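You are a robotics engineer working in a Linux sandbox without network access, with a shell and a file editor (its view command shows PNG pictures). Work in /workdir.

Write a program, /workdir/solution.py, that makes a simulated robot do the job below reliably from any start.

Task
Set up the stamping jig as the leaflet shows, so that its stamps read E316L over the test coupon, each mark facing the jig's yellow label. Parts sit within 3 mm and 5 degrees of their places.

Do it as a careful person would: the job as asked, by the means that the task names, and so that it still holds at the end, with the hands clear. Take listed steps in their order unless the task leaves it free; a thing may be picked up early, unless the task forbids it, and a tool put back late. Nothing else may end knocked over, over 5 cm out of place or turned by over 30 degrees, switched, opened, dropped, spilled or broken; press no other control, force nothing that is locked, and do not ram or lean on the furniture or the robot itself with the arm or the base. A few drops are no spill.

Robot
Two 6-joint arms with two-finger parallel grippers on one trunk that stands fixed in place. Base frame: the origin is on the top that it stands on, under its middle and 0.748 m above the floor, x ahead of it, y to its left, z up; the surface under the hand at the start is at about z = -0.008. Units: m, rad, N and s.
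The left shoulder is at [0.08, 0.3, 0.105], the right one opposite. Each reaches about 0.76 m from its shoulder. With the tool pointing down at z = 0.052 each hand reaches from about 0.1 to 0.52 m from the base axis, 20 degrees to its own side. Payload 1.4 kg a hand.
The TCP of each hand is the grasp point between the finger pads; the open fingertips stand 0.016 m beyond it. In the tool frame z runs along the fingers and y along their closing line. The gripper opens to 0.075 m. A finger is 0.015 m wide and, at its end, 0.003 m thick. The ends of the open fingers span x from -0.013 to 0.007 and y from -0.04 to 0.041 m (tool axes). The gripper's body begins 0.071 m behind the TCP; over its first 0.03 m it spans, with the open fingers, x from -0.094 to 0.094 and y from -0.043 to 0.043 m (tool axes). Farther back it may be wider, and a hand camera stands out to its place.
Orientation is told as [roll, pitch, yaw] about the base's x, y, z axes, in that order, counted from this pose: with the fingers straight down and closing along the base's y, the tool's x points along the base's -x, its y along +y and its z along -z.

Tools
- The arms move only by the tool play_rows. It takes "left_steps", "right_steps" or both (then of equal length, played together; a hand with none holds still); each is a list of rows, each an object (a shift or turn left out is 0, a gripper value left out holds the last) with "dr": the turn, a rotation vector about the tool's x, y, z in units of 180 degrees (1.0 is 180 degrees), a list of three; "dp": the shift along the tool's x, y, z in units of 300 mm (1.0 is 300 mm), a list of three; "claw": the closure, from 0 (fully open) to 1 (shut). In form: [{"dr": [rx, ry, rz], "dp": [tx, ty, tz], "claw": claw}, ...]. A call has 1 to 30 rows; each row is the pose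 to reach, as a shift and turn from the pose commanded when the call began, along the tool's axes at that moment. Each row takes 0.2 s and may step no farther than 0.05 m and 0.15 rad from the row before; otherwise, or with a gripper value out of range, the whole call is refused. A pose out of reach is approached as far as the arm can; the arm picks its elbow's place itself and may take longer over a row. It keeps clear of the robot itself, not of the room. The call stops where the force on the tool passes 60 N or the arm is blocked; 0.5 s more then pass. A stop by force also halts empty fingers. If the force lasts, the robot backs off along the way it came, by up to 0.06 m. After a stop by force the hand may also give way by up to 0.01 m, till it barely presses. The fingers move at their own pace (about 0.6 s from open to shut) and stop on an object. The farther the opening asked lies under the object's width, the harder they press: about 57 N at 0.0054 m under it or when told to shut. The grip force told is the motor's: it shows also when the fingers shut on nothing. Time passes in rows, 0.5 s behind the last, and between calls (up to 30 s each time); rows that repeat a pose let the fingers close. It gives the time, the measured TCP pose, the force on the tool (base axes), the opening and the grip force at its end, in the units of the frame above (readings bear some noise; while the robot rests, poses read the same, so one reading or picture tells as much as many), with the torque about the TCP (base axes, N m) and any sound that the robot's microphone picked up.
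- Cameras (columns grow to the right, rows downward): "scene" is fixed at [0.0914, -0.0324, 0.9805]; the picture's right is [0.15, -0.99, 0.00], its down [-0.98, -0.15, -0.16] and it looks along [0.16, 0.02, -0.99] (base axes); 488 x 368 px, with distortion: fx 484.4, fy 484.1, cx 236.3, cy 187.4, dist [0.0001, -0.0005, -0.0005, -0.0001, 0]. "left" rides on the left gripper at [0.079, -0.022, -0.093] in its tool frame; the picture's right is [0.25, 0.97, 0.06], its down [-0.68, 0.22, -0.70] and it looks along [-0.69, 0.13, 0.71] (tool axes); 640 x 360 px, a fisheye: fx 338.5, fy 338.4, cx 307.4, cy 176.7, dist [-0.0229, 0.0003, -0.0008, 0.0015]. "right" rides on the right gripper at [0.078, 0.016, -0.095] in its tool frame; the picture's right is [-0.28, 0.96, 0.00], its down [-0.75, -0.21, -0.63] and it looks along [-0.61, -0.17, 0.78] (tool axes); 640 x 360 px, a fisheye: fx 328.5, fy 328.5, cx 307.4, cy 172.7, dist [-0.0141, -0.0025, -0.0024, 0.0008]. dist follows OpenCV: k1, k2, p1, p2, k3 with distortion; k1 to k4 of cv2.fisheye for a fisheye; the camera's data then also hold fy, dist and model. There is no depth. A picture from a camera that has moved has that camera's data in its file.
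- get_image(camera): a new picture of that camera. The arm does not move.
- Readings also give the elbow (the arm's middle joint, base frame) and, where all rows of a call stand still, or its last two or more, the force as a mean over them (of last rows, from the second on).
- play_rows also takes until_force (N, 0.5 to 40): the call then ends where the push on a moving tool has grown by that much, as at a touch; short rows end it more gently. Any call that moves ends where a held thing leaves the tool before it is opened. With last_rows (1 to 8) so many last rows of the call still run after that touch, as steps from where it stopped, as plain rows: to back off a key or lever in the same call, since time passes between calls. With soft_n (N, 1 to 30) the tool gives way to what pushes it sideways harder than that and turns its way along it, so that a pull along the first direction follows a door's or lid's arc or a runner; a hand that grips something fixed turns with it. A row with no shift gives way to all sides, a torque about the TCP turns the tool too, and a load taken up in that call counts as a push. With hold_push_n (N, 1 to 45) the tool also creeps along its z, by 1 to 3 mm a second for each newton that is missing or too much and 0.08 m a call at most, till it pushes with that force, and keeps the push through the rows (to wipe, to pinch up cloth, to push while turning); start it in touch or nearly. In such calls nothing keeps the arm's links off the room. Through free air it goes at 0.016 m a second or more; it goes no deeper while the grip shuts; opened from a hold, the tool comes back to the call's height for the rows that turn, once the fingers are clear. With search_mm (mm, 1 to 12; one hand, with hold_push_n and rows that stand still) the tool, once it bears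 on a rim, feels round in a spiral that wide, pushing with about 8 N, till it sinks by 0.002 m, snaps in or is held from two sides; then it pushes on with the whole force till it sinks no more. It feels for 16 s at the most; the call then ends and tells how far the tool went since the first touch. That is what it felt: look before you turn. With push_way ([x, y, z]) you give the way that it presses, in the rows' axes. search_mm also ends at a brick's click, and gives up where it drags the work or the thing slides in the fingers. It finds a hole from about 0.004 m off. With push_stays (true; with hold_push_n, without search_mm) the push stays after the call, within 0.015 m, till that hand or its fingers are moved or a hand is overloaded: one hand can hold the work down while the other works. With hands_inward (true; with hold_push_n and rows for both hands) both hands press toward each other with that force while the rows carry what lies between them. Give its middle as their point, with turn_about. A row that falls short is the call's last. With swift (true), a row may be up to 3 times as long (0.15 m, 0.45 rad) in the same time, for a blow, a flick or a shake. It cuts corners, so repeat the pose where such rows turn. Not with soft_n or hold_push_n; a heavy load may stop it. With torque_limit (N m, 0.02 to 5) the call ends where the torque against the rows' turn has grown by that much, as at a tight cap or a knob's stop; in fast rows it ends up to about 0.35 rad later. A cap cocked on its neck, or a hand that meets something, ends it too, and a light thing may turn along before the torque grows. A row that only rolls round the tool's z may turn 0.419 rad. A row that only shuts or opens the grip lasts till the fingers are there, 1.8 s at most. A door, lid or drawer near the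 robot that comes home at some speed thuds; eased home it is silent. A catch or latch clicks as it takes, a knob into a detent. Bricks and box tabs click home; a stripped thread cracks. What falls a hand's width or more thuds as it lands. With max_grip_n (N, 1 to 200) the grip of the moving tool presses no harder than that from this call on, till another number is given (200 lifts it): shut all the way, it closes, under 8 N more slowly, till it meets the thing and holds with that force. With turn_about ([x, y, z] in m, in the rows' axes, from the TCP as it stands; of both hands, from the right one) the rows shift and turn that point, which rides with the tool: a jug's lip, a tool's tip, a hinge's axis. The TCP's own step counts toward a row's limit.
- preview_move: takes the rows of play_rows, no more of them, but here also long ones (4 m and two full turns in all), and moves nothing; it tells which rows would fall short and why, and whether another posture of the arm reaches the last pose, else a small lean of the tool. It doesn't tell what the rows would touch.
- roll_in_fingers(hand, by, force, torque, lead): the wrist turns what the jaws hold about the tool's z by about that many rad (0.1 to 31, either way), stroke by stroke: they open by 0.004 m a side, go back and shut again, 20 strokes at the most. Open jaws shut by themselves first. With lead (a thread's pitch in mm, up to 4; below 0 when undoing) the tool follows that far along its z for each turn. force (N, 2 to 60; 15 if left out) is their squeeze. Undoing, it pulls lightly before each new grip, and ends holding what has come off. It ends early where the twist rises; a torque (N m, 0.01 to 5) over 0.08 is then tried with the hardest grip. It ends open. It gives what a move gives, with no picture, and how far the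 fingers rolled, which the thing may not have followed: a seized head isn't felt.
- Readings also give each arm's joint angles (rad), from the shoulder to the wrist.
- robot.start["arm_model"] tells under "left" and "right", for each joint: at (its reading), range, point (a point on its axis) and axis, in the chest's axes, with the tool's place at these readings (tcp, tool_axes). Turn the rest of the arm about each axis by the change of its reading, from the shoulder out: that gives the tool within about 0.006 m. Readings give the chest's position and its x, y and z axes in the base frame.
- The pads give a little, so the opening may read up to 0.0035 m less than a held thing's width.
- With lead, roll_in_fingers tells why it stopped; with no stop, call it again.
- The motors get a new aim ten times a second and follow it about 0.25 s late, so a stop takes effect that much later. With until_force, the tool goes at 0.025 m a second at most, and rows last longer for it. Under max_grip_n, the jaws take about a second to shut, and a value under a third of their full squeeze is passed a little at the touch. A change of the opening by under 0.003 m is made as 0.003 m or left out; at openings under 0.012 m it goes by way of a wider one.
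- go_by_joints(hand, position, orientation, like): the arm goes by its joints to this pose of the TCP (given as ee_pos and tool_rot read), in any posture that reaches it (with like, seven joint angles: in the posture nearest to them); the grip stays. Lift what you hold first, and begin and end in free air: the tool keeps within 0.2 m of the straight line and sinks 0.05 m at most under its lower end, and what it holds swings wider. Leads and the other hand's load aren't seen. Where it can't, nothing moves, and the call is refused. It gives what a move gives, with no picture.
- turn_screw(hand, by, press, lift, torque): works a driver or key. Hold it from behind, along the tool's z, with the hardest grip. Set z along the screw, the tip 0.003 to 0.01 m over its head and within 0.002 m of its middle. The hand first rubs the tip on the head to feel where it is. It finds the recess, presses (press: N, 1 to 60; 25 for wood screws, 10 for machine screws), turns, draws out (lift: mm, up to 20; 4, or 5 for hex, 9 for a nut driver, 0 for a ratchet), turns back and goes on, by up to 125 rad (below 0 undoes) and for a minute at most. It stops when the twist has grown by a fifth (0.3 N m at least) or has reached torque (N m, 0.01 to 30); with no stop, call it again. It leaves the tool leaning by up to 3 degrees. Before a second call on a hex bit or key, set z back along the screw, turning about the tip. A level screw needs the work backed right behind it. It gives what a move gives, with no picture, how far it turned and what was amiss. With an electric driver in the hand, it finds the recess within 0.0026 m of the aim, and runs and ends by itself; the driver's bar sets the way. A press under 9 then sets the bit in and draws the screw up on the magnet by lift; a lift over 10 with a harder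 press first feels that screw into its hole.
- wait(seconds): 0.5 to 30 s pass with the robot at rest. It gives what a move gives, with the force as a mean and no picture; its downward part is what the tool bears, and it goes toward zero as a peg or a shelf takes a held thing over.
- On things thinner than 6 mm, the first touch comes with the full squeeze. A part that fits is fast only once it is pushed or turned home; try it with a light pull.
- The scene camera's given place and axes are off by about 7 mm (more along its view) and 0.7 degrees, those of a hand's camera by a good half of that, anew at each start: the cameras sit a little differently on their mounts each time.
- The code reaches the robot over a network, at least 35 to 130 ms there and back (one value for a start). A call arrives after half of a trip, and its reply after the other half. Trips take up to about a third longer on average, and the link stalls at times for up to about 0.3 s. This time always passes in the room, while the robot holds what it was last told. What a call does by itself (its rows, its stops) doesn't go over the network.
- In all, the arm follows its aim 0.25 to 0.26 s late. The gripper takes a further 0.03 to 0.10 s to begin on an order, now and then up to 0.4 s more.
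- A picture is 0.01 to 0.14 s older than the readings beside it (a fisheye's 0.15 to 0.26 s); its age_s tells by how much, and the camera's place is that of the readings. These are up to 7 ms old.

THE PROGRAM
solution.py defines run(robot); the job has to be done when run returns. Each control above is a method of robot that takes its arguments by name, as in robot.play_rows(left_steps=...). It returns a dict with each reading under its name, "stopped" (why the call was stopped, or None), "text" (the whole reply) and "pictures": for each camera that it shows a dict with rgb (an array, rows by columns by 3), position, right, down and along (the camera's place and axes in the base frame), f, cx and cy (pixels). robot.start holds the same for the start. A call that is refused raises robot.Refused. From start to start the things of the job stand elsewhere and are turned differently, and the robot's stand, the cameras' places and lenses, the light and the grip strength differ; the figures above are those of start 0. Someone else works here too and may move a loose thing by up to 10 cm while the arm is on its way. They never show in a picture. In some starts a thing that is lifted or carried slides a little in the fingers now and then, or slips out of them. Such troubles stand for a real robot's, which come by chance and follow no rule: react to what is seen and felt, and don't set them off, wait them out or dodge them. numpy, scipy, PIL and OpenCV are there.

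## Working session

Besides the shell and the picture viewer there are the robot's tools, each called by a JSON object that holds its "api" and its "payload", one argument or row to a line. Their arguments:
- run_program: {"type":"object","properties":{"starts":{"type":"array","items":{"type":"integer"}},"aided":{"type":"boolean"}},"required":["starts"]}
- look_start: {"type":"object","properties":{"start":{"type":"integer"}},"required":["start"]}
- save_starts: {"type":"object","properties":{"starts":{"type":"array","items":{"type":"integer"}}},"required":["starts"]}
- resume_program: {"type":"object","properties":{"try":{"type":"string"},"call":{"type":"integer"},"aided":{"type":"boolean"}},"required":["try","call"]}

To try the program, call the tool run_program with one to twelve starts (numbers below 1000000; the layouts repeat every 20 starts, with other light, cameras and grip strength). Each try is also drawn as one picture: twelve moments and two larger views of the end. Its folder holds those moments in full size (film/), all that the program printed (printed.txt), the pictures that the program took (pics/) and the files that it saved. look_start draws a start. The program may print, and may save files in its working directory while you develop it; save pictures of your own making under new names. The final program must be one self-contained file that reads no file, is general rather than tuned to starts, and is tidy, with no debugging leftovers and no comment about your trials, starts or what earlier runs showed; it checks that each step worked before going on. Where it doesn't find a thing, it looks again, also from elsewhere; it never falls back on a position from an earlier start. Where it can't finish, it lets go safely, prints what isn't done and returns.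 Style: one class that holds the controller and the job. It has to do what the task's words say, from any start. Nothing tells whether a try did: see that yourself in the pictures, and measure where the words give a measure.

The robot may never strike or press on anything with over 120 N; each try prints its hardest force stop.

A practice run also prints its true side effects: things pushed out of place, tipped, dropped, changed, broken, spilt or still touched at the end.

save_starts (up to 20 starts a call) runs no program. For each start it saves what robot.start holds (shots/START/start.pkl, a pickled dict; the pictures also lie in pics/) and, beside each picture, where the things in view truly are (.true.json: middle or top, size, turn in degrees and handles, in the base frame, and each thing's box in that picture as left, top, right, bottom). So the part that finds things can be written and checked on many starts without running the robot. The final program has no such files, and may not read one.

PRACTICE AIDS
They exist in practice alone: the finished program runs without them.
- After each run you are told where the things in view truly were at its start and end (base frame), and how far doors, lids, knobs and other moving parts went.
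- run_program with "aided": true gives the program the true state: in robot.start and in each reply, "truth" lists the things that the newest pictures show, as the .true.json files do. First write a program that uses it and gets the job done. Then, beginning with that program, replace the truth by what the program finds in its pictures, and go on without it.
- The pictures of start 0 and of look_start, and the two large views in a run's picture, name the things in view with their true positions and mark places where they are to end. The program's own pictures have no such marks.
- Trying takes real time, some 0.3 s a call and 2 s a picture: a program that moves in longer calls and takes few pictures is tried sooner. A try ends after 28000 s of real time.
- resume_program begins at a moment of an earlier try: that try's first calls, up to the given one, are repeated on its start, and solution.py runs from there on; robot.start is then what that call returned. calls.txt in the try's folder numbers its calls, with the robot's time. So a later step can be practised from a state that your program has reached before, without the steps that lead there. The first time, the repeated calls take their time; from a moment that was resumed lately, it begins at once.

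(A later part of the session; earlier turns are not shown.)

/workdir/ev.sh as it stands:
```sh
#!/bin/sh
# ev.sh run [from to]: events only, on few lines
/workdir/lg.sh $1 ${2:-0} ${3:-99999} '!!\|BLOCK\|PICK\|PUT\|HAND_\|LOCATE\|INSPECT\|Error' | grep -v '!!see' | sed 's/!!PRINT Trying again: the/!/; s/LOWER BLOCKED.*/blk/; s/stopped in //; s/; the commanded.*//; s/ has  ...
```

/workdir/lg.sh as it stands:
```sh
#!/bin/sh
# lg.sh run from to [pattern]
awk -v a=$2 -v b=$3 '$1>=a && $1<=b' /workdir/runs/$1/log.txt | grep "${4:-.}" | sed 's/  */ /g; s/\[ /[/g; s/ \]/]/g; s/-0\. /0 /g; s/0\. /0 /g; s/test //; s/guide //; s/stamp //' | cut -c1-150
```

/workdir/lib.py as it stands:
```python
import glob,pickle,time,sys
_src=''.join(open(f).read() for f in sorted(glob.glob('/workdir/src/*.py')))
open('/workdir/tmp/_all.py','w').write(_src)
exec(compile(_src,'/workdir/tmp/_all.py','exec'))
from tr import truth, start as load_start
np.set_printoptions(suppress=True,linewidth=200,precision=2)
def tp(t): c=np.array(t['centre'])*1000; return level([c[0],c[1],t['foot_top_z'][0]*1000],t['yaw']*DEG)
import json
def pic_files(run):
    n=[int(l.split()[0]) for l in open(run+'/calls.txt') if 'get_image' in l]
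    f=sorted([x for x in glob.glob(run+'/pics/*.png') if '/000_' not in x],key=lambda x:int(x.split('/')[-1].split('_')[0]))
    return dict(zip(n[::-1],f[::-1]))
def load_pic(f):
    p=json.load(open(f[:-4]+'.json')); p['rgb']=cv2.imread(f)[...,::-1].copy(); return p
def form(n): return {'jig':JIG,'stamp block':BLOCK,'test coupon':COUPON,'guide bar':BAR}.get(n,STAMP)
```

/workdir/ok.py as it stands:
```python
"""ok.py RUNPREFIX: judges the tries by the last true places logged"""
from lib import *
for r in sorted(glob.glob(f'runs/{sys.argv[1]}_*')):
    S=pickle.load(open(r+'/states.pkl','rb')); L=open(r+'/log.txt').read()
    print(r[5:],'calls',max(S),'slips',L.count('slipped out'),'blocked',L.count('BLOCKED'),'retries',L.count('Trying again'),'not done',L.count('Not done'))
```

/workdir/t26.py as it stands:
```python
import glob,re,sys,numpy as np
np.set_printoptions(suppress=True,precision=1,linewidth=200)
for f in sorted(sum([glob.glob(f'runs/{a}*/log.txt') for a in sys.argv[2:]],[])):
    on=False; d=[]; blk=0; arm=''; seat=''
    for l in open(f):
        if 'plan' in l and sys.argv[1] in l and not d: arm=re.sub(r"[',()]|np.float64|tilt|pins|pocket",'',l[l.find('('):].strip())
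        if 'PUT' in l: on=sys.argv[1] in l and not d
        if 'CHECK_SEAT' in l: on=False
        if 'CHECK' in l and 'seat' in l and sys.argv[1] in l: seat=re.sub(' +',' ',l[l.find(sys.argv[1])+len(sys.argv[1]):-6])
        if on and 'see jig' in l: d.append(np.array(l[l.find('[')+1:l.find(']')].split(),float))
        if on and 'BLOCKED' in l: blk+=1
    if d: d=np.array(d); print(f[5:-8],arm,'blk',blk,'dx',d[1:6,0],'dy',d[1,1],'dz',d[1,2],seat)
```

View /workdir/tmp/a.png

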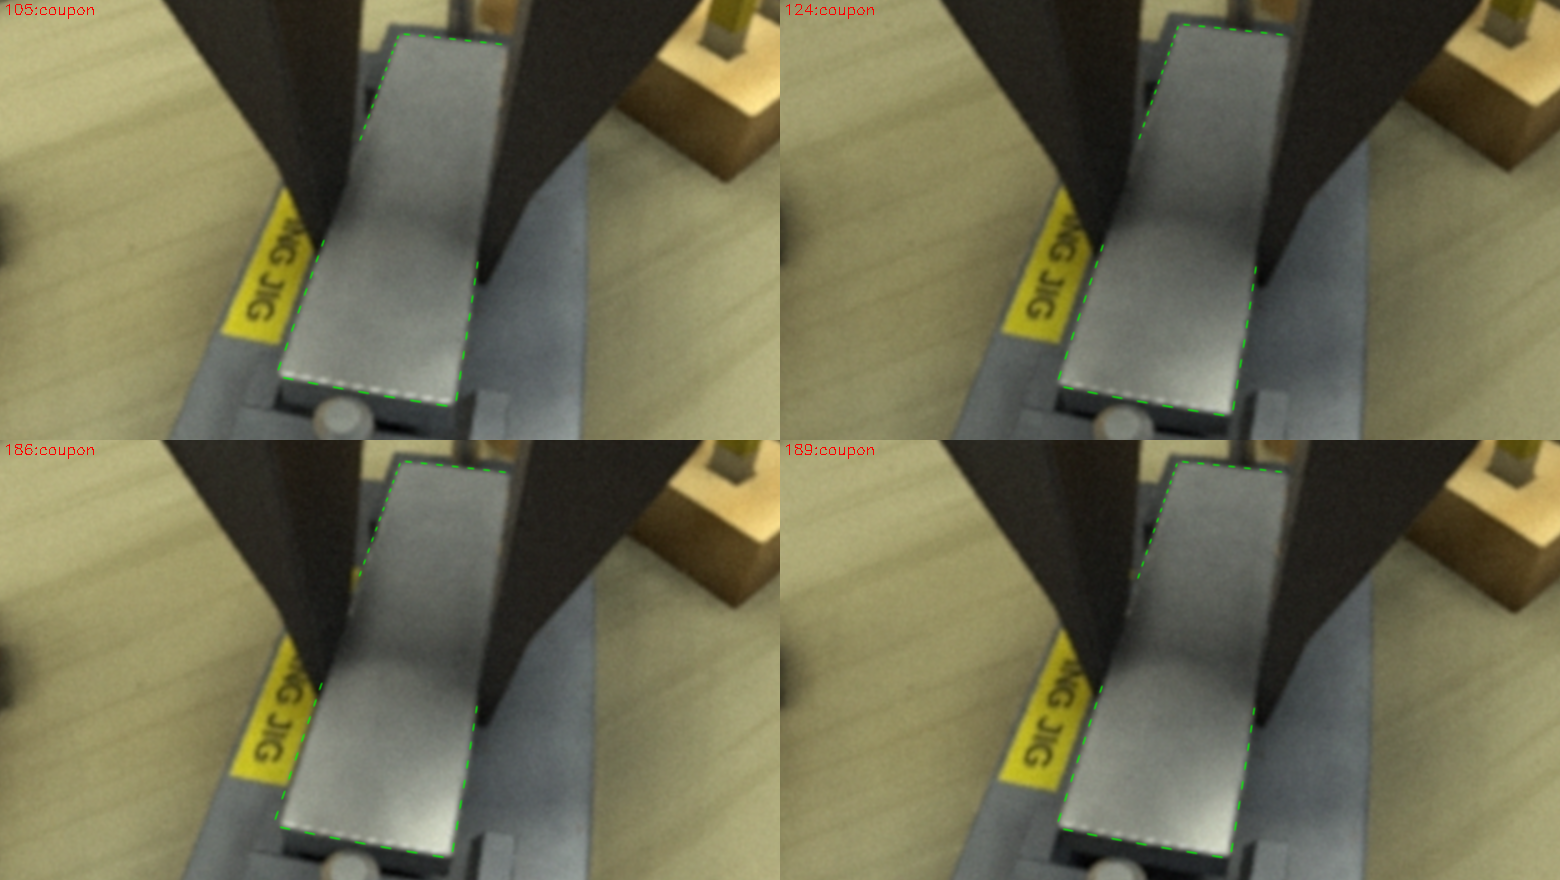

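{"api": "run_program", "payload": {
  "starts": [54,48,74,94,60,61,62,63]
}}

```text
start 54: the program ran to its end; ended at 694 s after 369 calls; force stops 0; side effects: none; picture: runs/027_start54/film.png
truly, at the start (base frame, m): stamping jig base middle [0.251, -0.038, 0.031], turned 147.0 degrees; test coupon middle [0.248, 0.173, 0.024], turned 88.0 degrees; guide bar middle [0.315, 0.149, 0.029], turned 96.0 degrees; green stamp middle [0.387, -0.282, 0.042], turned 104.0 degrees; white stamp middle [0.367, -0.196, 0.042], turned 10.0 degrees; blue stamp middle [0.321, -0.298, 0.042], turned 103.0 degrees; yellow stamp middle [0.29, -0.169, 0.042], turned 104.0 degrees; red stamp middle [0.31, -0.255, 0.042], turned 104.0 degrees; pink stamp middle [0.377, -0.239, 0.042], turned -76.0 degrees; turntable base middle [0.423, 0.364, 0.046], turned -54.0 degrees; stamp block middle [0.338, -0.225, 0.014], turned -76.0 degrees; purple stamp middle [0.3, -0.212, 0.042], turned -76.0 degrees; orange stamp middle [0.356, -0.153, 0.042], turned -76.0 degrees; guide board middle [0.288, 0.172, 0.009], turned -92.0 degrees; blanket middle [0.271, 0.59, 0.021], its own corners [[0.189, 0.578, 0.002], [0.299, 0.527, 0.0], [0.367, 0.507, 0.0], [0.315, 0.684, 0.0]], 18% lying open; leaflet middle [0.611, 0.017, 0.132], turned -82.0 degrees
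truly, at the end (base frame, m): stamping jig base middle [0.251, -0.038, 0.031], turned 147.0 degrees; test coupon middle [0.252, -0.038, 0.032], turned 146.0 degrees; guide bar middle [0.251, -0.038, 0.047], turned 147.0 degrees; green stamp middle [0.235, -0.027, 0.076], turned 146.0 degrees; white stamp middle [0.219, -0.017, 0.076], turned 146.0 degrees; blue stamp middle [0.268, -0.049, 0.076], turned 147.0 degrees; yellow stamp middle [0.252, -0.038, 0.076], turned 146.0 degrees; red stamp middle [0.284, -0.06, 0.076], turned 148.0 degrees; purple stamp middle [0.3, -0.212, 0.042], turned -76.0 degrees; blanket middle [0.271, 0.59, 0.021], its own corners [[0.189, 0.578, 0.002], [0.299, 0.527, 0.0], [0.367, 0.507, 0.0], [0.315, 0.684, 0.0]], 18% lying open; pink stamp middle [0.377, -0.239, 0.042], turned -76.0 degrees; stamp block middle [0.338, -0.226, 0.014], turned -76.0 degrees; turntable base middle [0.423, 0.364, 0.046], turned -54.0 degrees; guide board middle [0.288, 0.172, 0.009], turned -92.0 degrees; orange stamp middle [0.356, -0.153, 0.042], turned -76.0 degrees

start 48: the program ran to its end; ended at 790 s after 378 calls; force stops 0; side effects: none; picture: runs/027_start48/film.png
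truly, at the start (base frame, m): stamping jig base middle [0.342, -0.034, 0.021], turned 177.0 degrees; test coupon middle [0.302, 0.157, 0.016], turned 82.0 degrees; guide bar middle [0.389, 0.155, 0.021], turned -103.0 degrees; green stamp middle [0.24, -0.233, 0.031], turned 75.0 degrees; white stamp middle [0.229, -0.273, 0.031], turned 75.0 degrees; blue stamp middle [0.262, -0.152, 0.031], turned 75.0 degrees; yellow stamp middle [0.313, -0.209, 0.031], turned 75.0 degrees; red stamp middle [0.292, -0.29, 0.031], turned 75.0 degrees; pink stamp middle [0.302, -0.249, 0.031], turned -105.0 degrees; turntable base middle [0.505, 0.314, 0.036], turned -98.0 degrees; orange stamp middle [0.324, -0.169, 0.031], turned -105.0 degrees; stamp block middle [0.277, -0.221, 0.005], turned -105.0 degrees; guide board middle [0.34, 0.152, 0.001], turned -98.0 degrees; purple stamp middle [0.251, -0.193, 0.031], turned -105.0 degrees; leaflet middle [0.567, -0.15, 0.123], turned -105.0 degrees; blanket middle [0.445, 0.556, 0.012], its own corners [[0.364, 0.568, -0.006], [0.455, 0.488, -0.008], [0.514, 0.449, -0.008], [0.514, 0.634, -0.008]], 18% lying open
truly, at the end (base frame, m): stamping jig base middle [0.342, -0.034, 0.021], turned 177.0 degrees; test coupon middle [0.342, -0.034, 0.021], turned 176.0 degrees; guide bar middle [0.342, -0.034, 0.036], turned -4.0 degrees; green stamp middle [0.323, -0.033, 0.063], turned 176.0 degrees; white stamp middle [0.305, -0.032, 0.063], turned 176.0 degrees; blue stamp middle [0.36, -0.035, 0.063], turned 176.0 degrees; yellow stamp middle [0.341, -0.034, 0.063], turned 176.0 degrees; red stamp middle [0.378, -0.037, 0.063], turned 177.0 degrees; pink stamp middle [0.302, -0.249, 0.031], turned -105.0 degrees; stamp block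 middle [0.276, -0.221, 0.005], turned -105.0 degrees; purple stamp middle [0.251, -0.192, 0.031], turned -105.0 degrees; orange stamp middle [0.324, -0.169, 0.031], turned -105.0 degrees; guide board middle [0.34, 0.152, 0.001], turned -98.0 degrees; blanket middle [0.445, 0.556, 0.012], its own corners [[0.364, 0.568, -0.006], [0.455, 0.488, -0.008], [0.514, 0.449, -0.008], [0.514, 0.634, -0.008]], 18% lying open; turntable base middle [0.505, 0.314, 0.036], turned -98.0 degrees; leaflet middle [0.567, -0.15, 0.123], turned -105.0 degrees

start 74: the program ran to its end; ended at 752 s after 397 calls; force stops 0; side effects: none; picture: runs/027_start74/film.png
truly, at the start (base frame, m): stamping jig base middle [0.251, -0.038, 0.031], turned 147.0 degrees; test coupon middle [0.248, 0.173, 0.024], turned 88.0 degrees; guide bar middle [0.315, 0.149, 0.029], turned 96.0 degrees; green stamp middle [0.387, -0.282, 0.042], turned 104.0 degrees; white stamp middle [0.367, -0.196, 0.042], turned 10.0 degrees; blue stamp middle [0.321, -0.298, 0.042], turned 103.0 degrees; yellow stamp middle [0.29, -0.169, 0.042], turned 104.0 degrees; red stamp middle [0.31, -0.255, 0.042], turned 104.0 degrees; pink stamp middle [0.377, -0.239, 0.042], turned -76.0 degrees; turntable base middle [0.423, 0.364, 0.046], turned -54.0 degrees; stamp block middle [0.338, -0.225, 0.014], turned -76.0 degrees; purple stamp middle [0.3, -0.212, 0.042], turned -76.0 degrees; orange stamp middle [0.356, -0.153, 0.042], turned -76.0 degrees; guide board middle [0.288, 0.172, 0.009], turned -92.0 degrees; blanket middle [0.271, 0.59, 0.021], its own corners [[0.189, 0.578, 0.002], [0.299, 0.527, 0.0], [0.367, 0.507, 0.0], [0.315, 0.684, 0.0]], 18% lying open; leaflet middle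 [0.611, 0.017, 0.132], turned -82.0 degrees
truly, at the end (base frame, m): stamping jig base middle [0.251, -0.038, 0.031], turned 147.0 degrees; test coupon middle [0.251, -0.037, 0.032], turned 146.0 degrees; guide bar middle [0.251, -0.038, 0.047], turned 146.0 degrees; green stamp middle [0.234, -0.027, 0.076], turned 148.0 degrees; white stamp middle [0.218, -0.016, 0.076], turned 146.0 degrees; blue stamp middle [0.267, -0.048, 0.076], turned 148.0 degrees; yellow stamp middle [0.251, -0.038, 0.076], turned 147.0 degrees; red stamp middle [0.284, -0.06, 0.076], turned 146.0 degrees; purple stamp middle [0.3, -0.212, 0.042], turned -76.0 degrees; pink stamp middle [0.377, -0.239, 0.042], turned -76.0 degrees; stamp block middle [0.338, -0.226, 0.014], turned -76.0 degrees; turntable base middle [0.423, 0.364, 0.046], turned -54.0 degrees; guide board middle [0.288, 0.172, 0.009], turned -92.0 degrees; orange stamp middle [0.356, -0.153, 0.042], turned -76.0 degrees

start 94: the program ran to its end; ended at 710 s after 354 calls; force stops 0; side effects: none; picture: runs/027_start94/film.png
truly, at the start (base frame, m): stamping jig base middle [0.251, -0.038, 0.031], turned 147.0 degrees; test coupon middle [0.248, 0.173, 0.024], turned 88.0 degrees; guide bar middle [0.315, 0.149, 0.029], turned 96.0 degrees; green stamp middle [0.387, -0.282, 0.042], turned 104.0 degrees; white stamp middle [0.367, -0.196, 0.042], turned 10.0 degrees; blue stamp middle [0.321, -0.298, 0.042], turned 103.0 degrees; yellow stamp middle [0.29, -0.169, 0.042], turned 104.0 degrees; red stamp middle [0.31, -0.255, 0.042], turned 104.0 degrees; pink stamp middle [0.377, -0.239, 0.042], turned -76.0 degrees; turntable base middle [0.423, 0.364, 0.046], turned -54.0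 degrees; stamp block middle [0.338, -0.225, 0.014], turned -76.0 degrees; purple stamp middle [0.3, -0.212, 0.042], turned -76.0 degrees; orange stamp middle [0.356, -0.153, 0.042], turned -76.0 degrees; guide board middle [0.288, 0.172, 0.009], turned -92.0 degrees; blanket middle [0.271, 0.59, 0.021], its own corners [[0.189, 0.578, 0.002], [0.299, 0.527, 0.0], [0.367, 0.507, 0.0], [0.315, 0.684, 0.0]], 18% lying open; leaflet middle [0.611, 0.017, 0.132], turned -82.0 degrees
truly, at the end (base frame, m): stamping jig base middle [0.251, -0.038, 0.031], turned 147.0 degrees; test coupon middle [0.251, -0.038, 0.032], turned 147.0 degrees; guide bar middle [0.252, -0.038, 0.047], turned 147.0 degrees; green stamp middle [0.235, -0.027, 0.076], turned 147.0 degrees; white stamp middle [0.219, -0.016, 0.076], turned 146.0 degrees; blue stamp middle [0.268, -0.049, 0.076], turned 147.0 degrees; yellow stamp middle [0.252, -0.038, 0.076], turned 146.0 degrees; red stamp middle [0.284, -0.059, 0.076], turned 148.0 degrees; purple stamp middle [0.3, -0.212, 0.042], turned -76.0 degrees; blanket middle [0.271, 0.59, 0.021], its own corners [[0.189, 0.578, 0.002], [0.299, 0.527, 0.0], [0.367, 0.507, 0.0], [0.315, 0.684, 0.0]], 18% lying open; pink stamp middle [0.377, -0.239, 0.042], turned -76.0 degrees; stamp block middle [0.338, -0.226, 0.014], turned -76.0 degrees; turntable base middle [0.423, 0.364, 0.046], turned -54.0 degrees; guide board middle [0.288, 0.172, 0.009], turned -92.0 degrees; orange stamp middle [0.356, -0.153, 0.042], turned -76.0 degrees

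start 60: the program ran to its end; ended at 722 s after 344 calls; force stops 0; side effects: none; picture: runs/027_start60/film.png
truly, at the start (base frame, m): stamping jig base middle [0.247, 0.008, 0.023], turned -7.0 degrees; test coupon middle [0.223, 0.258, 0.014], turned 99.0 degrees; guide bar middle [0.314, 0.25, 0.021], turned -85.0 degrees; green stamp middle [0.277, -0.173, 0.034], turned 81.0 degrees; white stamp middle [0.27, -0.215, 0.034], turned 81.0 degrees; blue stamp middle [0.337, -0.226, 0.034], turned 81.0 degrees; yellow stamp middle [0.291, -0.087, 0.034], turned 81.0 degrees; red stamp middle [0.351, -0.141, 0.034], turned 81.0 degrees; pink stamp middle [0.344, -0.184, 0.034], turned -99.0 degrees; turntable base middle [0.45, 0.416, 0.039], turned -112.0 degrees; guide board middle [0.274, 0.234, 0.001], turned -90.0 degrees; stamp block middle [0.314, -0.157, 0.006], turned -99.0 degrees; purple stamp middle [0.284, -0.13, 0.034], turned -99.0 degrees; orange stamp middle [0.358, -0.098, 0.034], turned -99.0 degrees; leaflet middle [0.557, 0.108, 0.125], turned -82.0 degrees; blanket middle [0.227, 0.623, 0.014], its own corners [[0.146, 0.607, -0.005], [0.258, 0.561, -0.007], [0.326, 0.544, -0.007], [0.267, 0.719, -0.007]], 18% lying open
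truly, at the end (base frame, m): stamping jig base middle [0.247, 0.008, 0.023], turned -7.0 degrees; test coupon middle [0.247, 0.008, 0.024], turned 173.0 degrees; guide bar middle [0.247, 0.008, 0.039], turned -7.0 degrees; green stamp middle [0.266, 0.006, 0.067], turned -6.0 degrees; white stamp middle [0.285, 0.004, 0.067], turned -7.0 degrees; blue stamp middle [0.228, 0.011, 0.067], turned -6.0 degrees; yellow stamp middle [0.247, 0.008, 0.067], turned -7.0 degrees; red stamp middle [0.209, 0.013, 0.067], turned -6.0 degrees; guide board middle [0.274, 0.234, 0.001], turned -90.0 degrees; blanket middle [0.227, 0.623, 0.014], its own corners [[0.146, 0.607, -0.005], [0.258, 0.561, -0.007], [0.326, 0.544, -0.007], [0.267, 0.719, -0.007]], 18% lying open; turntable base middle [0.45, 0.416, 0.039], turned -112.0 degrees; pink stamp middle [0.344, -0.184, 0.034], turned -98.0 degrees; stamp block middle [0.314, -0.157, 0.006], turned -99.0 degrees; purple stamp middle [0.284, -0.13, 0.034], turned -99.0 degrees; orange stamp middle [0.358, -0.098, 0.034], turned -99.0 degrees; leaflet middle [0.557, 0.108, 0.125], turned -82.0 degrees

start 61: the program ran to its end; ended at 750 s after 341 calls; force stops 0; side effects: none; picture: runs/027_start61/film.png
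truly, at the start (base frame, m): stamping jig base middle [0.21, 0.011, 0.033], turned -20.0 degrees; test coupon middle [0.226, 0.181, 0.024], turned 87.0 degrees; guide bar middle [0.28, 0.193, 0.029], turned -82.0 degrees; green stamp middle [0.216, -0.236, 0.045], turned 82.0 degrees; white stamp middle [0.28, -0.292, 0.045], turned -98.0 degrees; blue stamp middle [0.209, -0.282, 0.045], turned 82.0 degrees; yellow stamp middle [0.294, -0.201, 0.045], turned 82.0 degrees; red stamp middle [0.229, -0.144, 0.045], turned -11.0 degrees; pink stamp middle [0.287, -0.246, 0.045], turned -98.0 degrees; turntable base middle [0.482, 0.388, 0.047], turned -66.0 degrees; orange stamp middle [0.3, -0.155, 0.045], turned -98.0 degrees; leaflet middle [0.503, -0.139, 0.132], turned -82.0 degrees; stamp block middle [0.255, -0.218, 0.015], turned -98.0 degrees; guide board middle [0.266, 0.179, 0.009], turned -93.0 degrees; purple stamp middle [0.222, -0.19, 0.045], turned -98.0 degrees; blanket middle [0.296, 0.581, 0.021], its own corners [[0.213, 0.58, 0.003], [0.316, 0.515, 0.0], [0.38, 0.487, 0.0], [0.352, 0.669, 0.0]], 18% lying open
truly, at the end (base frame, m): stamping jig base middle [0.21, 0.011, 0.033], turned -20.0 degrees; test coupon middle [0.21, 0.011, 0.034], turned 160.0 degrees; guide bar middle [0.21, 0.011, 0.05], turned -20.0 degrees; green stamp middle [0.229, 0.003, 0.08], turned -21.0 degrees; white stamp middle [0.249, -0.004, 0.08], turned -21.0 degrees; blue stamp middle [0.191, 0.017, 0.08], turned -20.0 degrees; yellow stamp middle [0.21, 0.01, 0.08], turned -21.0 degrees; red stamp middle [0.171, 0.025, 0.08], turned -20.0 degrees; pink stamp middle [0.287, -0.246, 0.045], turned -98.0 degrees; stamp block middle [0.254, -0.218, 0.015], turned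 -98.0 degrees; purple stamp middle [0.222, -0.19, 0.045], turned -98.0 degrees; blanket middle [0.296, 0.581, 0.021], its own corners [[0.213, 0.58, 0.003], [0.316, 0.515, 0.0], [0.38, 0.487, 0.0], [0.352, 0.669, 0.0]], 18% lying open; orange stamp middle [0.3, -0.155, 0.045], turned -98.0 degrees; guide board middle [0.266, 0.179, 0.009], turned -93.0 degrees; turntable base middle [0.482, 0.388, 0.047], turned -66.0 degrees; leaflet middle [0.503, -0.139, 0.132], turned -82.0 degrees

start 62: the program ran to its end; ended at 750 s after 365 calls; force stops 0; side effects: none; picture: runs/027_start62/film.png
truly, at the start (base frame, m): stamping jig base middle [0.258, 0.056, 0.026], turned 97.0 degrees; test coupon middle [0.28, 0.265, 0.019], turned 90.0 degrees; guide bar middle [0.358, 0.247, 0.024], turned 94.0 degrees; green stamp middle [0.35, -0.128, 0.038], turned 84.0 degrees; white stamp middle [0.286, -0.078, 0.038], turned 84.0 degrees; blue stamp middle [0.342, -0.216, 0.038], turned 84.0 degrees; yellow stamp middle [0.278, -0.165, 0.038], turned 81.0 degrees; red stamp middle [0.273, -0.209, 0.038], turned 178.0 degrees; guide board middle [0.306, 0.264, 0.004], turned -96.0 degrees; pink stamp middle [0.346, -0.172, 0.038], turned -96.0 degrees; stamp block middle [0.314, -0.147, 0.009], turned -96.0 degrees; turntable base middle [0.502, 0.444, 0.038], turned -132.0 degrees; purple stamp middle [0.282, -0.121, 0.038], turned -96.0 degrees; orange stamp middle [0.354, -0.084, 0.038], turned -96.0 degrees; leaflet middle [0.556, 0.012, 0.127], turned -103.0 degrees; blanket middle [0.328, 0.668, 0.016], its own corners [[0.246, 0.664, -0.002], [0.351, 0.603, -0.005], [0.416, 0.576, -0.005], [0.381, 0.758, -0.005]], 18% lying open
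truly, at the end (base frame, m): stamping jig base middle [0.258, 0.056, 0.026], turned 97.0 degrees; test coupon middle [0.258, 0.057, 0.027], turned 97.0 degrees; guide bar middle [0.258, 0.057, 0.042], turned 97.0 degrees; green stamp middle [0.256, 0.076, 0.071], turned 97.0 degrees; white stamp middle [0.254, 0.095, 0.071], turned 97.0 degrees; blue stamp middle [0.26, 0.037, 0.071], turned 98.0 degrees; yellow stamp middle [0.258, 0.056, 0.071], turned 96.0 degrees; red stamp middle [0.263, 0.018, 0.071], turned 98.0 degrees; guide board middle [0.306, 0.264, 0.004], turned -96.0 degrees; pink stamp middle [0.346, -0.172, 0.038], turned -96.0 degrees; stamp block middle [0.314, -0.147, 0.009], turned -96.0 degrees; purple stamp middle [0.282, -0.121, 0.038], turned -96.0 degrees; blanket middle [0.328, 0.668, 0.016], its own corners [[0.246, 0.664, -0.002], [0.351, 0.603, -0.005], [0.416, 0.576, -0.005], [0.381, 0.758, -0.005]], 18% lying open; turntable base middle [0.502, 0.444, 0.038], turned -132.0 degrees; orange stamp middle [0.354, -0.084, 0.038], turned -96.0 degrees

start 63: the program crashed; ended at 1812 s after 1000 calls; force stops 0; side effects: st white is still touched; picture: runs/027_start63/film.png
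truly, at the start (base frame, m): stamping jig base middle [0.336, 0.101, 0.031], turned -104.0 degrees; test coupon middle [0.255, 0.346, 0.024], turned 83.0 degrees; guide bar middle [0.317, 0.332, 0.029], turned -81.0 degrees; green stamp middle [0.231, -0.028, 0.043], turned 82.0 degrees; white stamp middle [0.218, -0.121, 0.043], turned -5.0 degrees; blue stamp middle [0.211, -0.167, 0.043], turned 172.0 degrees; yellow stamp middle [0.296, -0.084, 0.043], turned 82.0 degrees; red stamp middle [0.283, -0.177, 0.043], turned 83.0 degrees; guide board middle [0.282, 0.334, 0.008], turned -107.0 degrees; pink stamp middle [0.29, -0.131, 0.043], turned -98.0 degrees; turntable base middle [0.507, 0.461, 0.045], turned -145.0 degrees; stamp block middle [0.257, -0.102, 0.013], turned -98.0 degrees; leaflet middle [0.577, 0.091, 0.13], turned -92.0 degrees; orange stamp middle [0.303, -0.038, 0.043], turned -98.0 degrees; purple stamp middle [0.224, -0.074, 0.043], turned -98.0 degrees; blanket middle [0.388, 0.709, 0.019], its own corners [[0.306, 0.716, 0.0], [0.401, 0.642, -0.002], [0.463, 0.607, -0.002], [0.452, 0.791, -0.002]], 18% lying open
truly, at the end (base frame, m): stamping jig base middle [0.336, 0.101, 0.031], turned -104.0 degrees; test coupon middle [0.336, 0.101, 0.031], turned -104.0 degrees; guide bar middle [0.336, 0.101, 0.048], turned -103.0 degrees; green stamp middle [0.331, 0.081, 0.078], turned -103.0 degrees; white stamp middle [0.217, -0.118, 0.077], turned -5.0 degrees; blue stamp middle [0.341, 0.121, 0.078], turned -103.0 degrees; yellow stamp middle [0.336, 0.101, 0.078], turned -103.0 degrees; red stamp middle [0.346, 0.141, 0.078], turned -103.0 degrees; purple stamp middle [0.224, -0.074, 0.043], turned -98.0 degrees; pink stamp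 middle [0.29, -0.131, 0.043], turned -98.0 degrees; stamp block middle [0.257, -0.102, 0.013], turned -98.0 degrees; orange stamp middle [0.303, -0.038, 0.043], turned -98.0 degrees; leaflet middle [0.577, 0.091, 0.13], turned -92.0 degrees
call cap
```

```bash
cd /workdir && python3 ok.py 027; python3 t26.py bar 027; ./ev.sh 027_start63 0 1000 3000
```

```text
027_start48 calls 376 slips 1 blocked 0 retries 1 not done 0
027_start54 calls 367 slips 0 blocked 2 retries 0 not done 0
027_start60 calls 342 slips 0 blocked 0 retries 0 not done 0
027_start61 calls 339 slips 0 blocked 0 retries 0 not done 0
027_start62 calls 363 slips 0 blocked 0 retries 1 not done 0
027_start63 calls 995 slips 4 blocked 6 retries 9 not done 0
027_start74 calls 395 slips 1 blocked 0 retries 1 not done 0
027_start94 calls 352 slips 0 blocked 2 retries 0 not done 0
027_start48 left 4.3  0  -5 k -2 0.0 blk 0 dx [0.1 0.7] dy -0.4 dz -0.6  0.46 [ 0.5 0. 0.7 -0.2 -0. -0.1] 
027_start54 left 4.0  0  -5 k 2 0.0 blk 0 dx [-0.3 -0.  -0.3 -0.1] dy -0.7 dz 3.7  0.45 [ 0.8 0.1 1.3 0. -0.2 0.1] 
027_start60 left 3.7  2  0 k -2 0.0 blk 0 dx [-1.   0.7 -0.2] dy -2.2 dz 1.5  0.43 [-0.2 0.1 0.7 0.8 0.2 0. ] 
027_start61 left 3.7  2  -5 k -2 0.0 blk 0 dx [-0.3 -0.1 -0.1] dy -0.1 dz 1.4  0.5 [-1.3 -0.2 1.8 -0.2 0.2 -0.1] 
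027_start62 left 3.9  0  0 k 2 0.0 blk 0 dx [ 1.3  0.  -0.1] dy 0.9 dz 1.0  0.41 [ 1. 0. 1.6 -0.5 -0.5 0.2] 
027_start63 left 3.9  0  0 k 0 0.0 blk 0 dx [0.6] dy -2.0 dz 0.0  0.48 [ 0.4 -0.2 0.7 -1.2 -0.2 0. ] 
027_start74 left 4.0  0  -5 k 2 0.0 blk 0 dx [ 0.2 -0.2] dy -0.6 dz 2.0  0.49 [ 0.9 -0. 1.2 -0.8 -0.2 -0. ] 
027_start94 left 3.9  0  -5 k -2 0.0 blk 0 dx [-1.6  0.  -0. ] dy -1.5 dz 2.8  0.42 [ 1.3 0.1 1.8 -0. -0.3 0.1] 
 6 LOCATE jig| 38 LOCATE block| 56 LOCATE bar| 65 LOCATE coupon| 72 PICK coupon| 86 PUT coupon pocket| 110 PICK bar| 125 STOP row 7 (left hand): the held thing left the tool| 125 ! bar.| 125 LOCATE bar| 135 PICK bar| 149 PUT bar pins| 162 !!PRINT Trying again: something is in the way of the left hand.| 163 PUT bar pins| 191 PICK E| 207 PUT E slot 0| 225 PICK 1| 239 PUT 1 slot 2| 261 PICK E| 274 !!PRINT Trying again: something is in the way of the left hand.| 278 PICK E| 294 PUT E hole 4| 296 STOP row 10 (right hand): the held thing left the tool| 296 ! E.| 296 LOCATE E| 319 PICK E| 335 ! E was missed.| 335 LOCATE E| 347 PICK E| 362 HAND_OVER| 364 STOP row 5 (right hand): the held thing left the tool| 364 ! E.| 364 LOCATE E| 377 PICK E| 390 HAND_OVER| 392 STOP row 16 (right hand): the held thing left the tool| 392 !!SOUND heard: thud| 392 ! E.| 392 LOCATE E| 405 PICK E| 418 HAND_OVER| 438 PUT E hole 0| 465 PICK 3| 482 PUT 3 hole 1| 514 INSPECT| 529 PICK 1| 546 PUT 1 hole 2| 563 !!PRINT Trying again: something is in the way of the right hand.| 564 PUT 1 hole 2| 583 blk| 618 blk| 624 blk| 692 blk| 780 blk| 868 blk| 882 !!PRINT Trying again: something is in the way of the right hand.| 883 PUT 1 slot 2| 902 PICK 1| 924 PUT 1 hole 2| 942 PICK 6| 958 PUT 6 hole 3| 984 PICK L|
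```

```bash
cd /workdir && ./lg.sh 027_start63 149 172 | grep -v 'other hand' | cut -c1-140;  ./lg.sh 027_start63 261 280 | grep -v 'other hand' | cut -c1-140; ./lg.sh 027_start63 528 700 | grep -v 'other hand\|seat bar' | cut -c1-150 | head -70; ./lg.sh 027_start63 880 945 'plan\|LOWER'
```

```text
 149 PUT bar pins
 154 see jig 0.48 0.47 [-1.5 1.7 0.1 -0.1 0.1 0.]
 154 load [0.15, 0.45] [0.5 0.1 9.4 -0.5 -2.8 0.3] foot [-0.5 0.3 9.4] open 31.1
 156 see jig 0.51 0.51 [0.6 -2. 0 -0.2 -0.1 -0.1]
 156 load [0.43, 0.45] [0.7 -0.1 0.9 0.3 -0.4 -0.] foot [0.5 -0.3 0.9] open 31.1
 162 !!PRINT Trying again: something is in the way of the left hand.
 162 plan bar ('left', 4.3, 'pins', 2, 'tilt', 3, 'k', 0) 0.0
 163 PUT bar pins
 167 see jig 0.49 0.49 [2.8 0.9 0.6 0.1 0.3 0.1]
 167 load [0.46, 0.47] [-0.4 0.1 0.5 0.1 -0.2 0.] foot [-0.5 0.1 0.5] open 31.1
 169 see jig 0.47 0.46 [-0.5 -0.7 0.9 0 -0.1 0.2]
 169 load [0.47, 0.48] [0 0 0 0.1 0.1 -0.] foot [0 -0.1 -0.] open 31.1
 261 PICK E
 266 see block 0.41 0.41 [-0.6 0.7 0.7 -0.1 0.7 0.2]
 266 seat E 0.49 [-0.1 0 0 -0.5 -0.9 1.9] 
 269 see block 0.4 0.4 [-0.4 0.6 -0.3 -0.2 0 -0.2]
 269 seat E 0.3 [0 0.1 0.3 2.4 -2. 0.7] 
 274 !!PRINT Trying again: something is in the way of the left hand.
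 274 plan E ('right', 8.2, 'hole 4', 1, 'tilt', 15, 'k', 2) 1.8
 278 PICK E
 529 PICK 1
 533 see block 0.44 0.44 [-1.2 -1.2 -1.8 0.4 0.1 0.2]
 533 seat 1 0.33 [0 0.1 0.1 0.2 0.2 -1.5] 
 536 see block 0.44 0.44 [-1.4 0.2 -0.1 -0.2 0.2 -0.5]
 536 seat 1 0.43 [-0.2 -0.2 0.2 -0.6 0.3 -3.1] 
 538 settle None 2 [-3.2 1. -3.7 -1.3 1. -1.6] -> [-0.4 -0.5 0.1 -0.3 0.3 -0.3] droop [0 2. -5. 4. 2. -1.] [6. 9. 7. 7. 7. 7.]
 540 see block 0.38 [1.8 0.5 1.5 -0.2 -0.1 -0.]
 540 seat 1 0.37 [0 0.1 0 -0.2 0.3 -0.] 
 542 settle None 2 [-1. -1.5 1.3 1.5 0 2.7] -> [-0.2 -0.8 -0.5 0.4 0.5 -0.1] droop [0 -1. -3. 2. 2. -1.] [6. 9. 7. 7. 7. 6.]
 545 load [0.29, 0.34] [0 0.1 -0.1 -0.3 -0.3 0.2] foot [-0.3 0.5 -0.] open 12.0
 545 plan 1 ('right', 2.7, 'hole 2', 3, 'tilt', -24, 'k', -1) 0.0
 546 PUT 1 hole 2
 550 see jig 0.48 0.48 [2.2 2.9 0.4 0.3 -0.3 0.1]
 550 load [0.37, 0.37] [0.6 -0.1 0.8 0.1 -0.2 -0.1] foot [0.4 -0.2 0.9] open 12.0
 552 see jig 0.51 0.51 [-2. -1.4 -0.5 -0.1 0.2 -0.1]
 552 load [0.33, 0.33] [0 -0.1 0.1 -0.1 -0.1 -0.1] foot [-0.1 0 0.1] open 12.0
 557 settle None 4 [2.6 1.7 1.4 0.2 -0.2 -0.3] -> [-0.4 -0.1 0.7 -0.3 0.3 0.1] droop [-1. -4. -7. -4. -1. -1.] [6. 9. 7. 7. 7. 6.]
 558 see jig 0.46 [0 -0.1 0.1 -0.1 0 -0.2]
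 558 load [0.28, 0.35] [-1.8 0.1 0.2 -0.3 6.4 -0.] foot [4.9 0.4 -2.9] open 12.0
 563 !!PRINT Trying again: something is in the way of the right hand.
 563 plan 1 ('right', 5.2, 'hole 2', 0, 'tilt', -30, 'k', -2) 0.0
 564 PUT 1 hole 2
 568 see jig 0.48 0.49 [1.6 1.2 -0.2 0.2 -0.3 0.3]
 568 load [0.29, 0.39] [1.4 -0.1 0.3 0.3 -5.7 -0.2] foot [-4.6 -0.6 2.9] open 12.0
 570 see jig 0.49 0.49 [-0.8 -0.7 0.4 -0.3 0.2 -0.2]
 570 load [0.38, 0.4] [0.8 0.1 0.6 -0.1 0.1 -0.2] foot [1. 0.2 0.5] open 12.0
 575 settle None 4 [-0.3 2.6 3.1 0.4 0.2 0.1] -> [0.4 -0.3 -0.8 -0.2 0 1.1] droop [-3. -7. -4. -6. -1. -2.] [6. 11. 8. 9. 7. 6.]
 576 see jig 0.49 [-0.1 -0.4 -0.5 0 -0.1 -0.1]
 576 load [0.3, 0.37] [0.4 0.2 -2.1 -0.1 2.8 0.4] foot [3.4 0.5 -3.4] open 12.0
 581 settle None 5 [5.2 -0.3 1.4 -0.5 -2.7 1.] -> [-0.3 0 0.1 -0.7 -1.4 -0.6] droop [-3. -9. -2. -7. -1. -1.] [6. 12. 9. 9. 7. 6.]
 582 see jig 0.45 [-0.1 0 -0.3 0 0 0.]
 582 load [0.35, 0.38] [0 0.1 0.2 0.3 0.1 0.] foot [0.1 -0.2 0.1] open 12.0
 583 LOWER BLOCKED 1 [-0.2 0.1 24.2 -0.5 -1.5 -0.7] -> [-2. 0.6 21.8 0.3 0.4 -0.9] F 7.3
 585 see jig 0.41 0.41 [-0.3 0 -1. 0.2 0 0.]
 585 load [0.38, 0.44] [0.7 0 1. 0.1 -0.1 0.2] foot [0.5 0 1.] open 12.0
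 591 settle None 5 [0.3 -0.6 -0.4 0 -0.1 0.1] -> [0.2 0 0.2 0.2 -0.1 0.4] droop [-2. -4. -9. -5. -1. -1.] [6. 12. 9. 9. 7. 6.]
 592 see jig 0.48 [-0.3 -0.2 1.8 -0.1 0.1 -0.2]
 592 load [0.33, 0.36] [0.5 0.1 -0.3 0 0.5 -0.1] foot [1. 0.1 -0.6] open 12.0
 596 settle None 4 [1.5 -0.2 -1.6 0.3 -0.7 0.7] -> [-0.1 -0.1 -0.9 0.2 -0.4 0.2] droop [-2. -4. -10 -4. -1. -1.] [6. 12. 10 9. 7. 6.]
 597 see jig 0.46 [0.3 -0.1 -0.6 0.1 0 0.1]
 597 load [0.34, 0.38] [-0.2 0 0.2 0.1 -0.1 0.2] foot [-0.3 -0.1 0.2] open 12.0
 614 settle None 17 [-0.7 0.2 -0.4 0.1 -0.3 -0.2] -> [-0.7 0.4 0.5 0.2 -0.1 -0.2] droop [-2. -5. -8. -4. -1. -1.] [6. 12. 11. 9. 7. 6.]
 615 see jig 0.46 [0.1 -0.1 -0.5 -0.1 -0.1 -0.]
 615 load [0.37, 0.38] [0 0 0 0.1 0 0.2] foot [0 0.1 0.] open 12.0
 616 settle None 1 [-0.7 0.4 1. 0.2 -0.1 -0.4] -> [0.2 0 0.8 0.1 -0.3 -0.4] droop [-2. -5. -8. -5. -1. -1.] [6. 12. 11. 9. 7. 6.]
 617 see jig 0.45 [-0.2 0.1 0 0.1 0 0.1]
 617 load [0.37, 0.41] [-0.1 -0.1 0 0 -0.1 0.2] foot [-0.2 0 0.1] open 12.0
 618 LOWER BLOCKED 1 [0.7 -0.1 24.6 0 -0.2 -0.7] -> [-1.2 0.7 21.2 0.7 1.6 -0.7] F 7.3
 620 see jig 0.44 0.45 [0.2 -0.3 -0.7 -0.1 -0.1 -0.2]
 620 load [0.4, 0.42] [0.2 0.1 -0.1 0.1 0 0.2] foot [0.1 0.1 -0.1] open 12.0
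 622 settle None 1 [-0.7 0.1 0.6 -0.1 -0.2 -0.3] -> [-0.2 0.4 0.6 0 -0.3 -0.1] droop [-2. -4. -6. -5. -2. -1.] [6. 12. 11. 9. 7. 6.]
 623 see jig 0.47 [0.3 -0.3 0 -0.1 0 0.]
 623 load [0.38, 0.42] [0.2 0 -0.1 0.2 0 0.2] foot [0.2 0 -0.1] open 12.0
 624 LOWER BLOCKED 1 [0.9 0.3 24.4 0.1 -0.3 -0.3] -> [-0.2 0.8 21. 0.8 1.3 -0.3] F 7.3
 626 see jig 0.46 0.46 [-0.3 0.4 -0.8 0.2 0 0.]
 626 load [0.41, 0.43] [0.2 0 -0.2 0.1 -0.1 0.2] foot [0.1 0 -0.2] open 12.0
 627 settle None 0 [0.4 -0.1 -0.1 -0.2 -0.3 0.1] -> [0.4 -0.1 -0.1 -0.2 -0.3 0.1] droop [-3. -5. -3. -8. -1. 0.] [6. 12. 11. 9. 7. 6.]
 628 see jig 0.49 [0.1 0 1. -0.1 0.1 0.]
 628 load [0.29, 0.36] [1.8 0.2 -1.7 -0.1 0.5 -0.1] foot [2.4 0.3 -1.9] open 12.0
 648 settle None 20 [3.2 -0.5 -0.5 -0.2 -0.9 0.1] -> [1.6 -0.6 -0.8 -0.3 -0.6 -0.2] droop [-2. -4. -4. -19. -3. -1.] [6. 12. 11. 10 8. 6.]
 649 see jig 0.48 [-0.5 -0.6 -0.2 -0.1 0 -0.1]
 649 load [0.36, 0.38] [0.4 0.1 -0.3 0.1 0.4 0.] foot [0.8 0 -0.5] open 12.0
 669 settle None 20 [3. -0.1 -0.4 -0.1 -1. -0.2] -> [2.1 -0.7 0.4 -0.3 -0.8 -0.8] droop [-2. -5. -3. -31. -4. -1.] [6. 12. 11. 10 8. 6.]
 670 see jig 0.49 [-0.8 -0.2 0.9 0.1 0.2 0.2]
 670 load [0.41, 0.43] [0.3 0.1 -0.3 0 0.2 0.1] foot [0.5 0.2 -0.4] open 12.0
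 690 settle None 20 [3.3 -0.5 -0.4 -0.5 -1.1 -1.1] -> [2.9 -1.1 -0.7 -1.2 -1. -0.6] droop [-1. -5. -2. -43. -8. -1.] [6. 12. 11. 10 9. 7.]
 691 see jig 0.52 [-0.2 -0.6 -0.4 0 -0.1 0.1]
 691 load [0.4, 0.4] [0.2 0 -0.2 0.1 0.1 0.1] foot [0.3 -0.1 -0.3] open 12.0
 692 LOWER BLOCKED 1 [3.5 -1.1 23.7 -1.1 -1. -0.8] -> [3.3 -1. 21.4 -0.5 0.5 -0.8] F 7.7
 694 see jig 0.53 0.53 [0.7 -0.5 -0.3 -0.1 -0.2 -0.1]
 882 plan 1 ('right', 6.6, 'slot 2', 2, 'tilt', -29, 'k', -2) 0.8
 894 LOWER in 1 [0.3 0.1 28.9 0.2 0 -0.3] -> [0.8 0.1 1.2 0.1 -0.3 -0.3] F 1.9
 899 plan 1 ('left', 3.3, 'hole 2', 2, 'tilt', -15, 'k', 2) 0.3
 923 plan 1 ('left', 1.5, 'hole 2', 2, 'tilt', -10, 'k', 2) 0.0
 936 LOWER in 1 [-0.4 0.6 24.2 0 0 1.2] -> [-1.7 -0.4 2.5 -0.1 0.2 1.2] F 2.0
 941 plan 6 ('left', 10.2, 'hole 3', 0, 'tilt', 0, 'k', 2) 0.2
```

```bash
cd /workdir && sed -n 288,325p src/g_job.py; sed -n '556,566p;640,650p' runs/027_start63/calls.txt | cut -c1-200; python3 pv.py 3 520 027_start63:552 582 617 691 779 867
```

```text
        """Nudges as few joints as will do till a frame that the tool carries is at the goal.

        The joints stick and then jump, so each one that moves adds an error of its own.
        """
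        def error(change):
            tool = true_tool(arm, arm.angles - arm.slack + change)
            return untwist(inv(goal) @ tool @ carried) / (tolerance * np.repeat([1, DEG], 3))

        urge = np.zeros(6)
        for nudges in range(20):
            miss = error(0)
            if abs(miss).max() < 1 + nudges / 24:
                return
            require(nudges < 5 or norm((miss * tolerance)[:3]) < 6,
                    f"something is in the way of the {arm.hand} hand")
            slopes = (error(np.eye(6) * 1e-4) - miss).T / 1e-4
            options = []
            for used in itertools.product((0, 1), repeat=6):
                moves = np.linalg.lstsq(slopes * used, -miss, rcond=None)[0] * used
                scatter = slopes * np.maximum(SCATTER, 0.003 - abs(moves)) * used
                options.append((norm(miss + slopes @ moves) ** 2 + (scatter ** 2).sum(), moves))
            moves = min(options[1:], key=lambda option: option[0])[1]
            moves /= max(1, abs(moves).sum() / 0.05)
            ways, before = np.sign(moves), arm.angles
            wanted = before + moves + ways * BACKLASH - abs(ways) * arm.slack
            arm.lead, urge = ways * arm.friction, np.where(urge * ways > 0, urge, 0)
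            aim = wanted + arm.lead + arm.droop + urge
            rows = np.linspace(arm.aim, aim, 2 + int(abs(aim - arm.aim).sum() / 0.12))[1:]
            require(self.play(arm, [*rows, aim]), f"the {arm.hand} arm was stopped")
            urge = np.where(abs(arm.angles - before) < 0.0011, urge + 0.002 * ways, 0)
            short = np.clip(wanted - arm.angles, -0.004, 0.004)
            arm.droop = arm.droop + 0.15 * short
            arm.friction = np.clip(arm.friction + 0.08 * short * ways, FRICTION / 2, FRICTION * 2)

    # ------------------------------------------------------------ looking

    def take_picture(self, camera):
        return self.robot.get_image(camera=camera)["pictures"][camera]
556 1220.5 s play_rows
557 1221.5 s play_rows
558 1221.6 s get_image
559 1223.2 s play_rows
560 1224.2 s play_rows
561 1225.2 s play_rows
562 1226.2 s play_rows
563 1227.2 s play_rows
564 1230.8 s preview_move
565 1230.9 s preview_move
566 1237.5 s play_rows
640 1329.7 s play_rows
641 1330.7 s play_rows
642 1331.7 s play_rows
643 1332.7 s play_rows
644 1333.7 s play_rows
645 1334.6 s play_rows
646 1335.6 s play_rows
647 1336.6 s play_rows
648 1337.6 s play_rows
649 1337.7 s get_image
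650 1339.0 s play_rows
```

View /workdir/tmp/a.png

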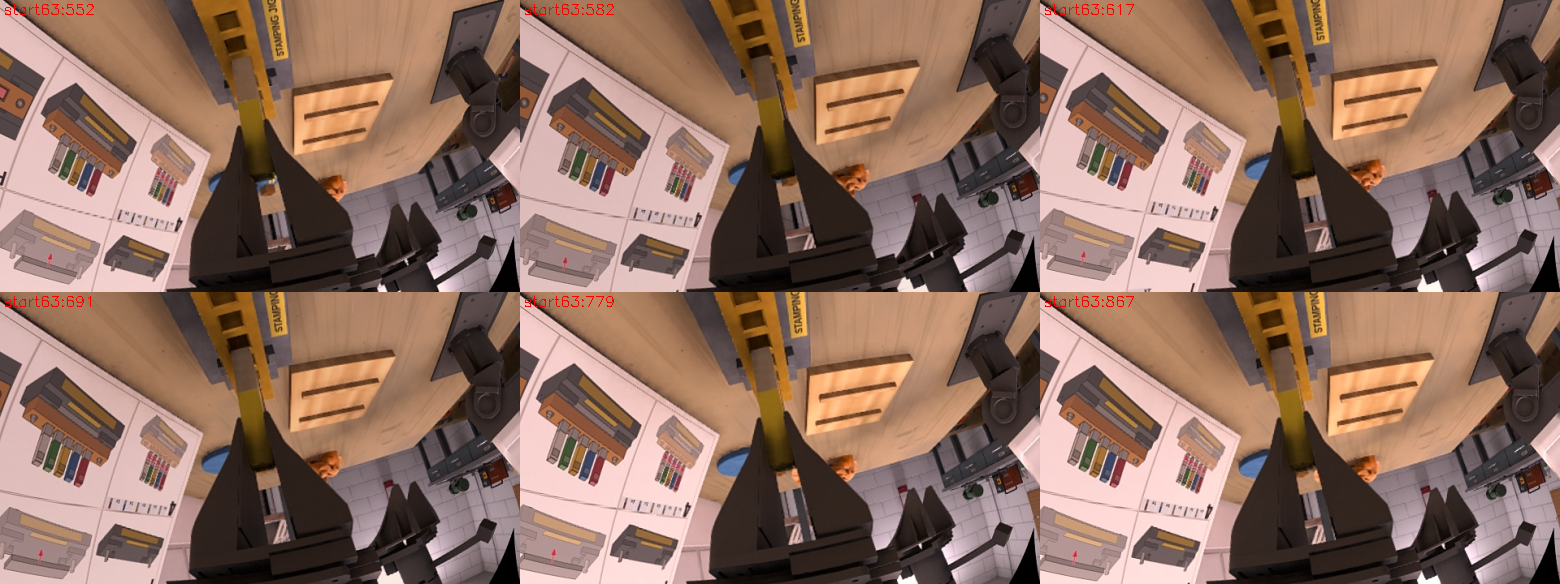

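```bash
cd /workdir && python3 ov.py 027_start63 5 2.6 "552:stamp 1" "558:stamp 1" "570:stamp 1" "576:stamp 1" "617:stamp 1" "620:stamp 1" "628:stamp 1" "628:stamp 1:r" "649:stamp 1" "691:stamp 1"
```

```text
(no output)
```

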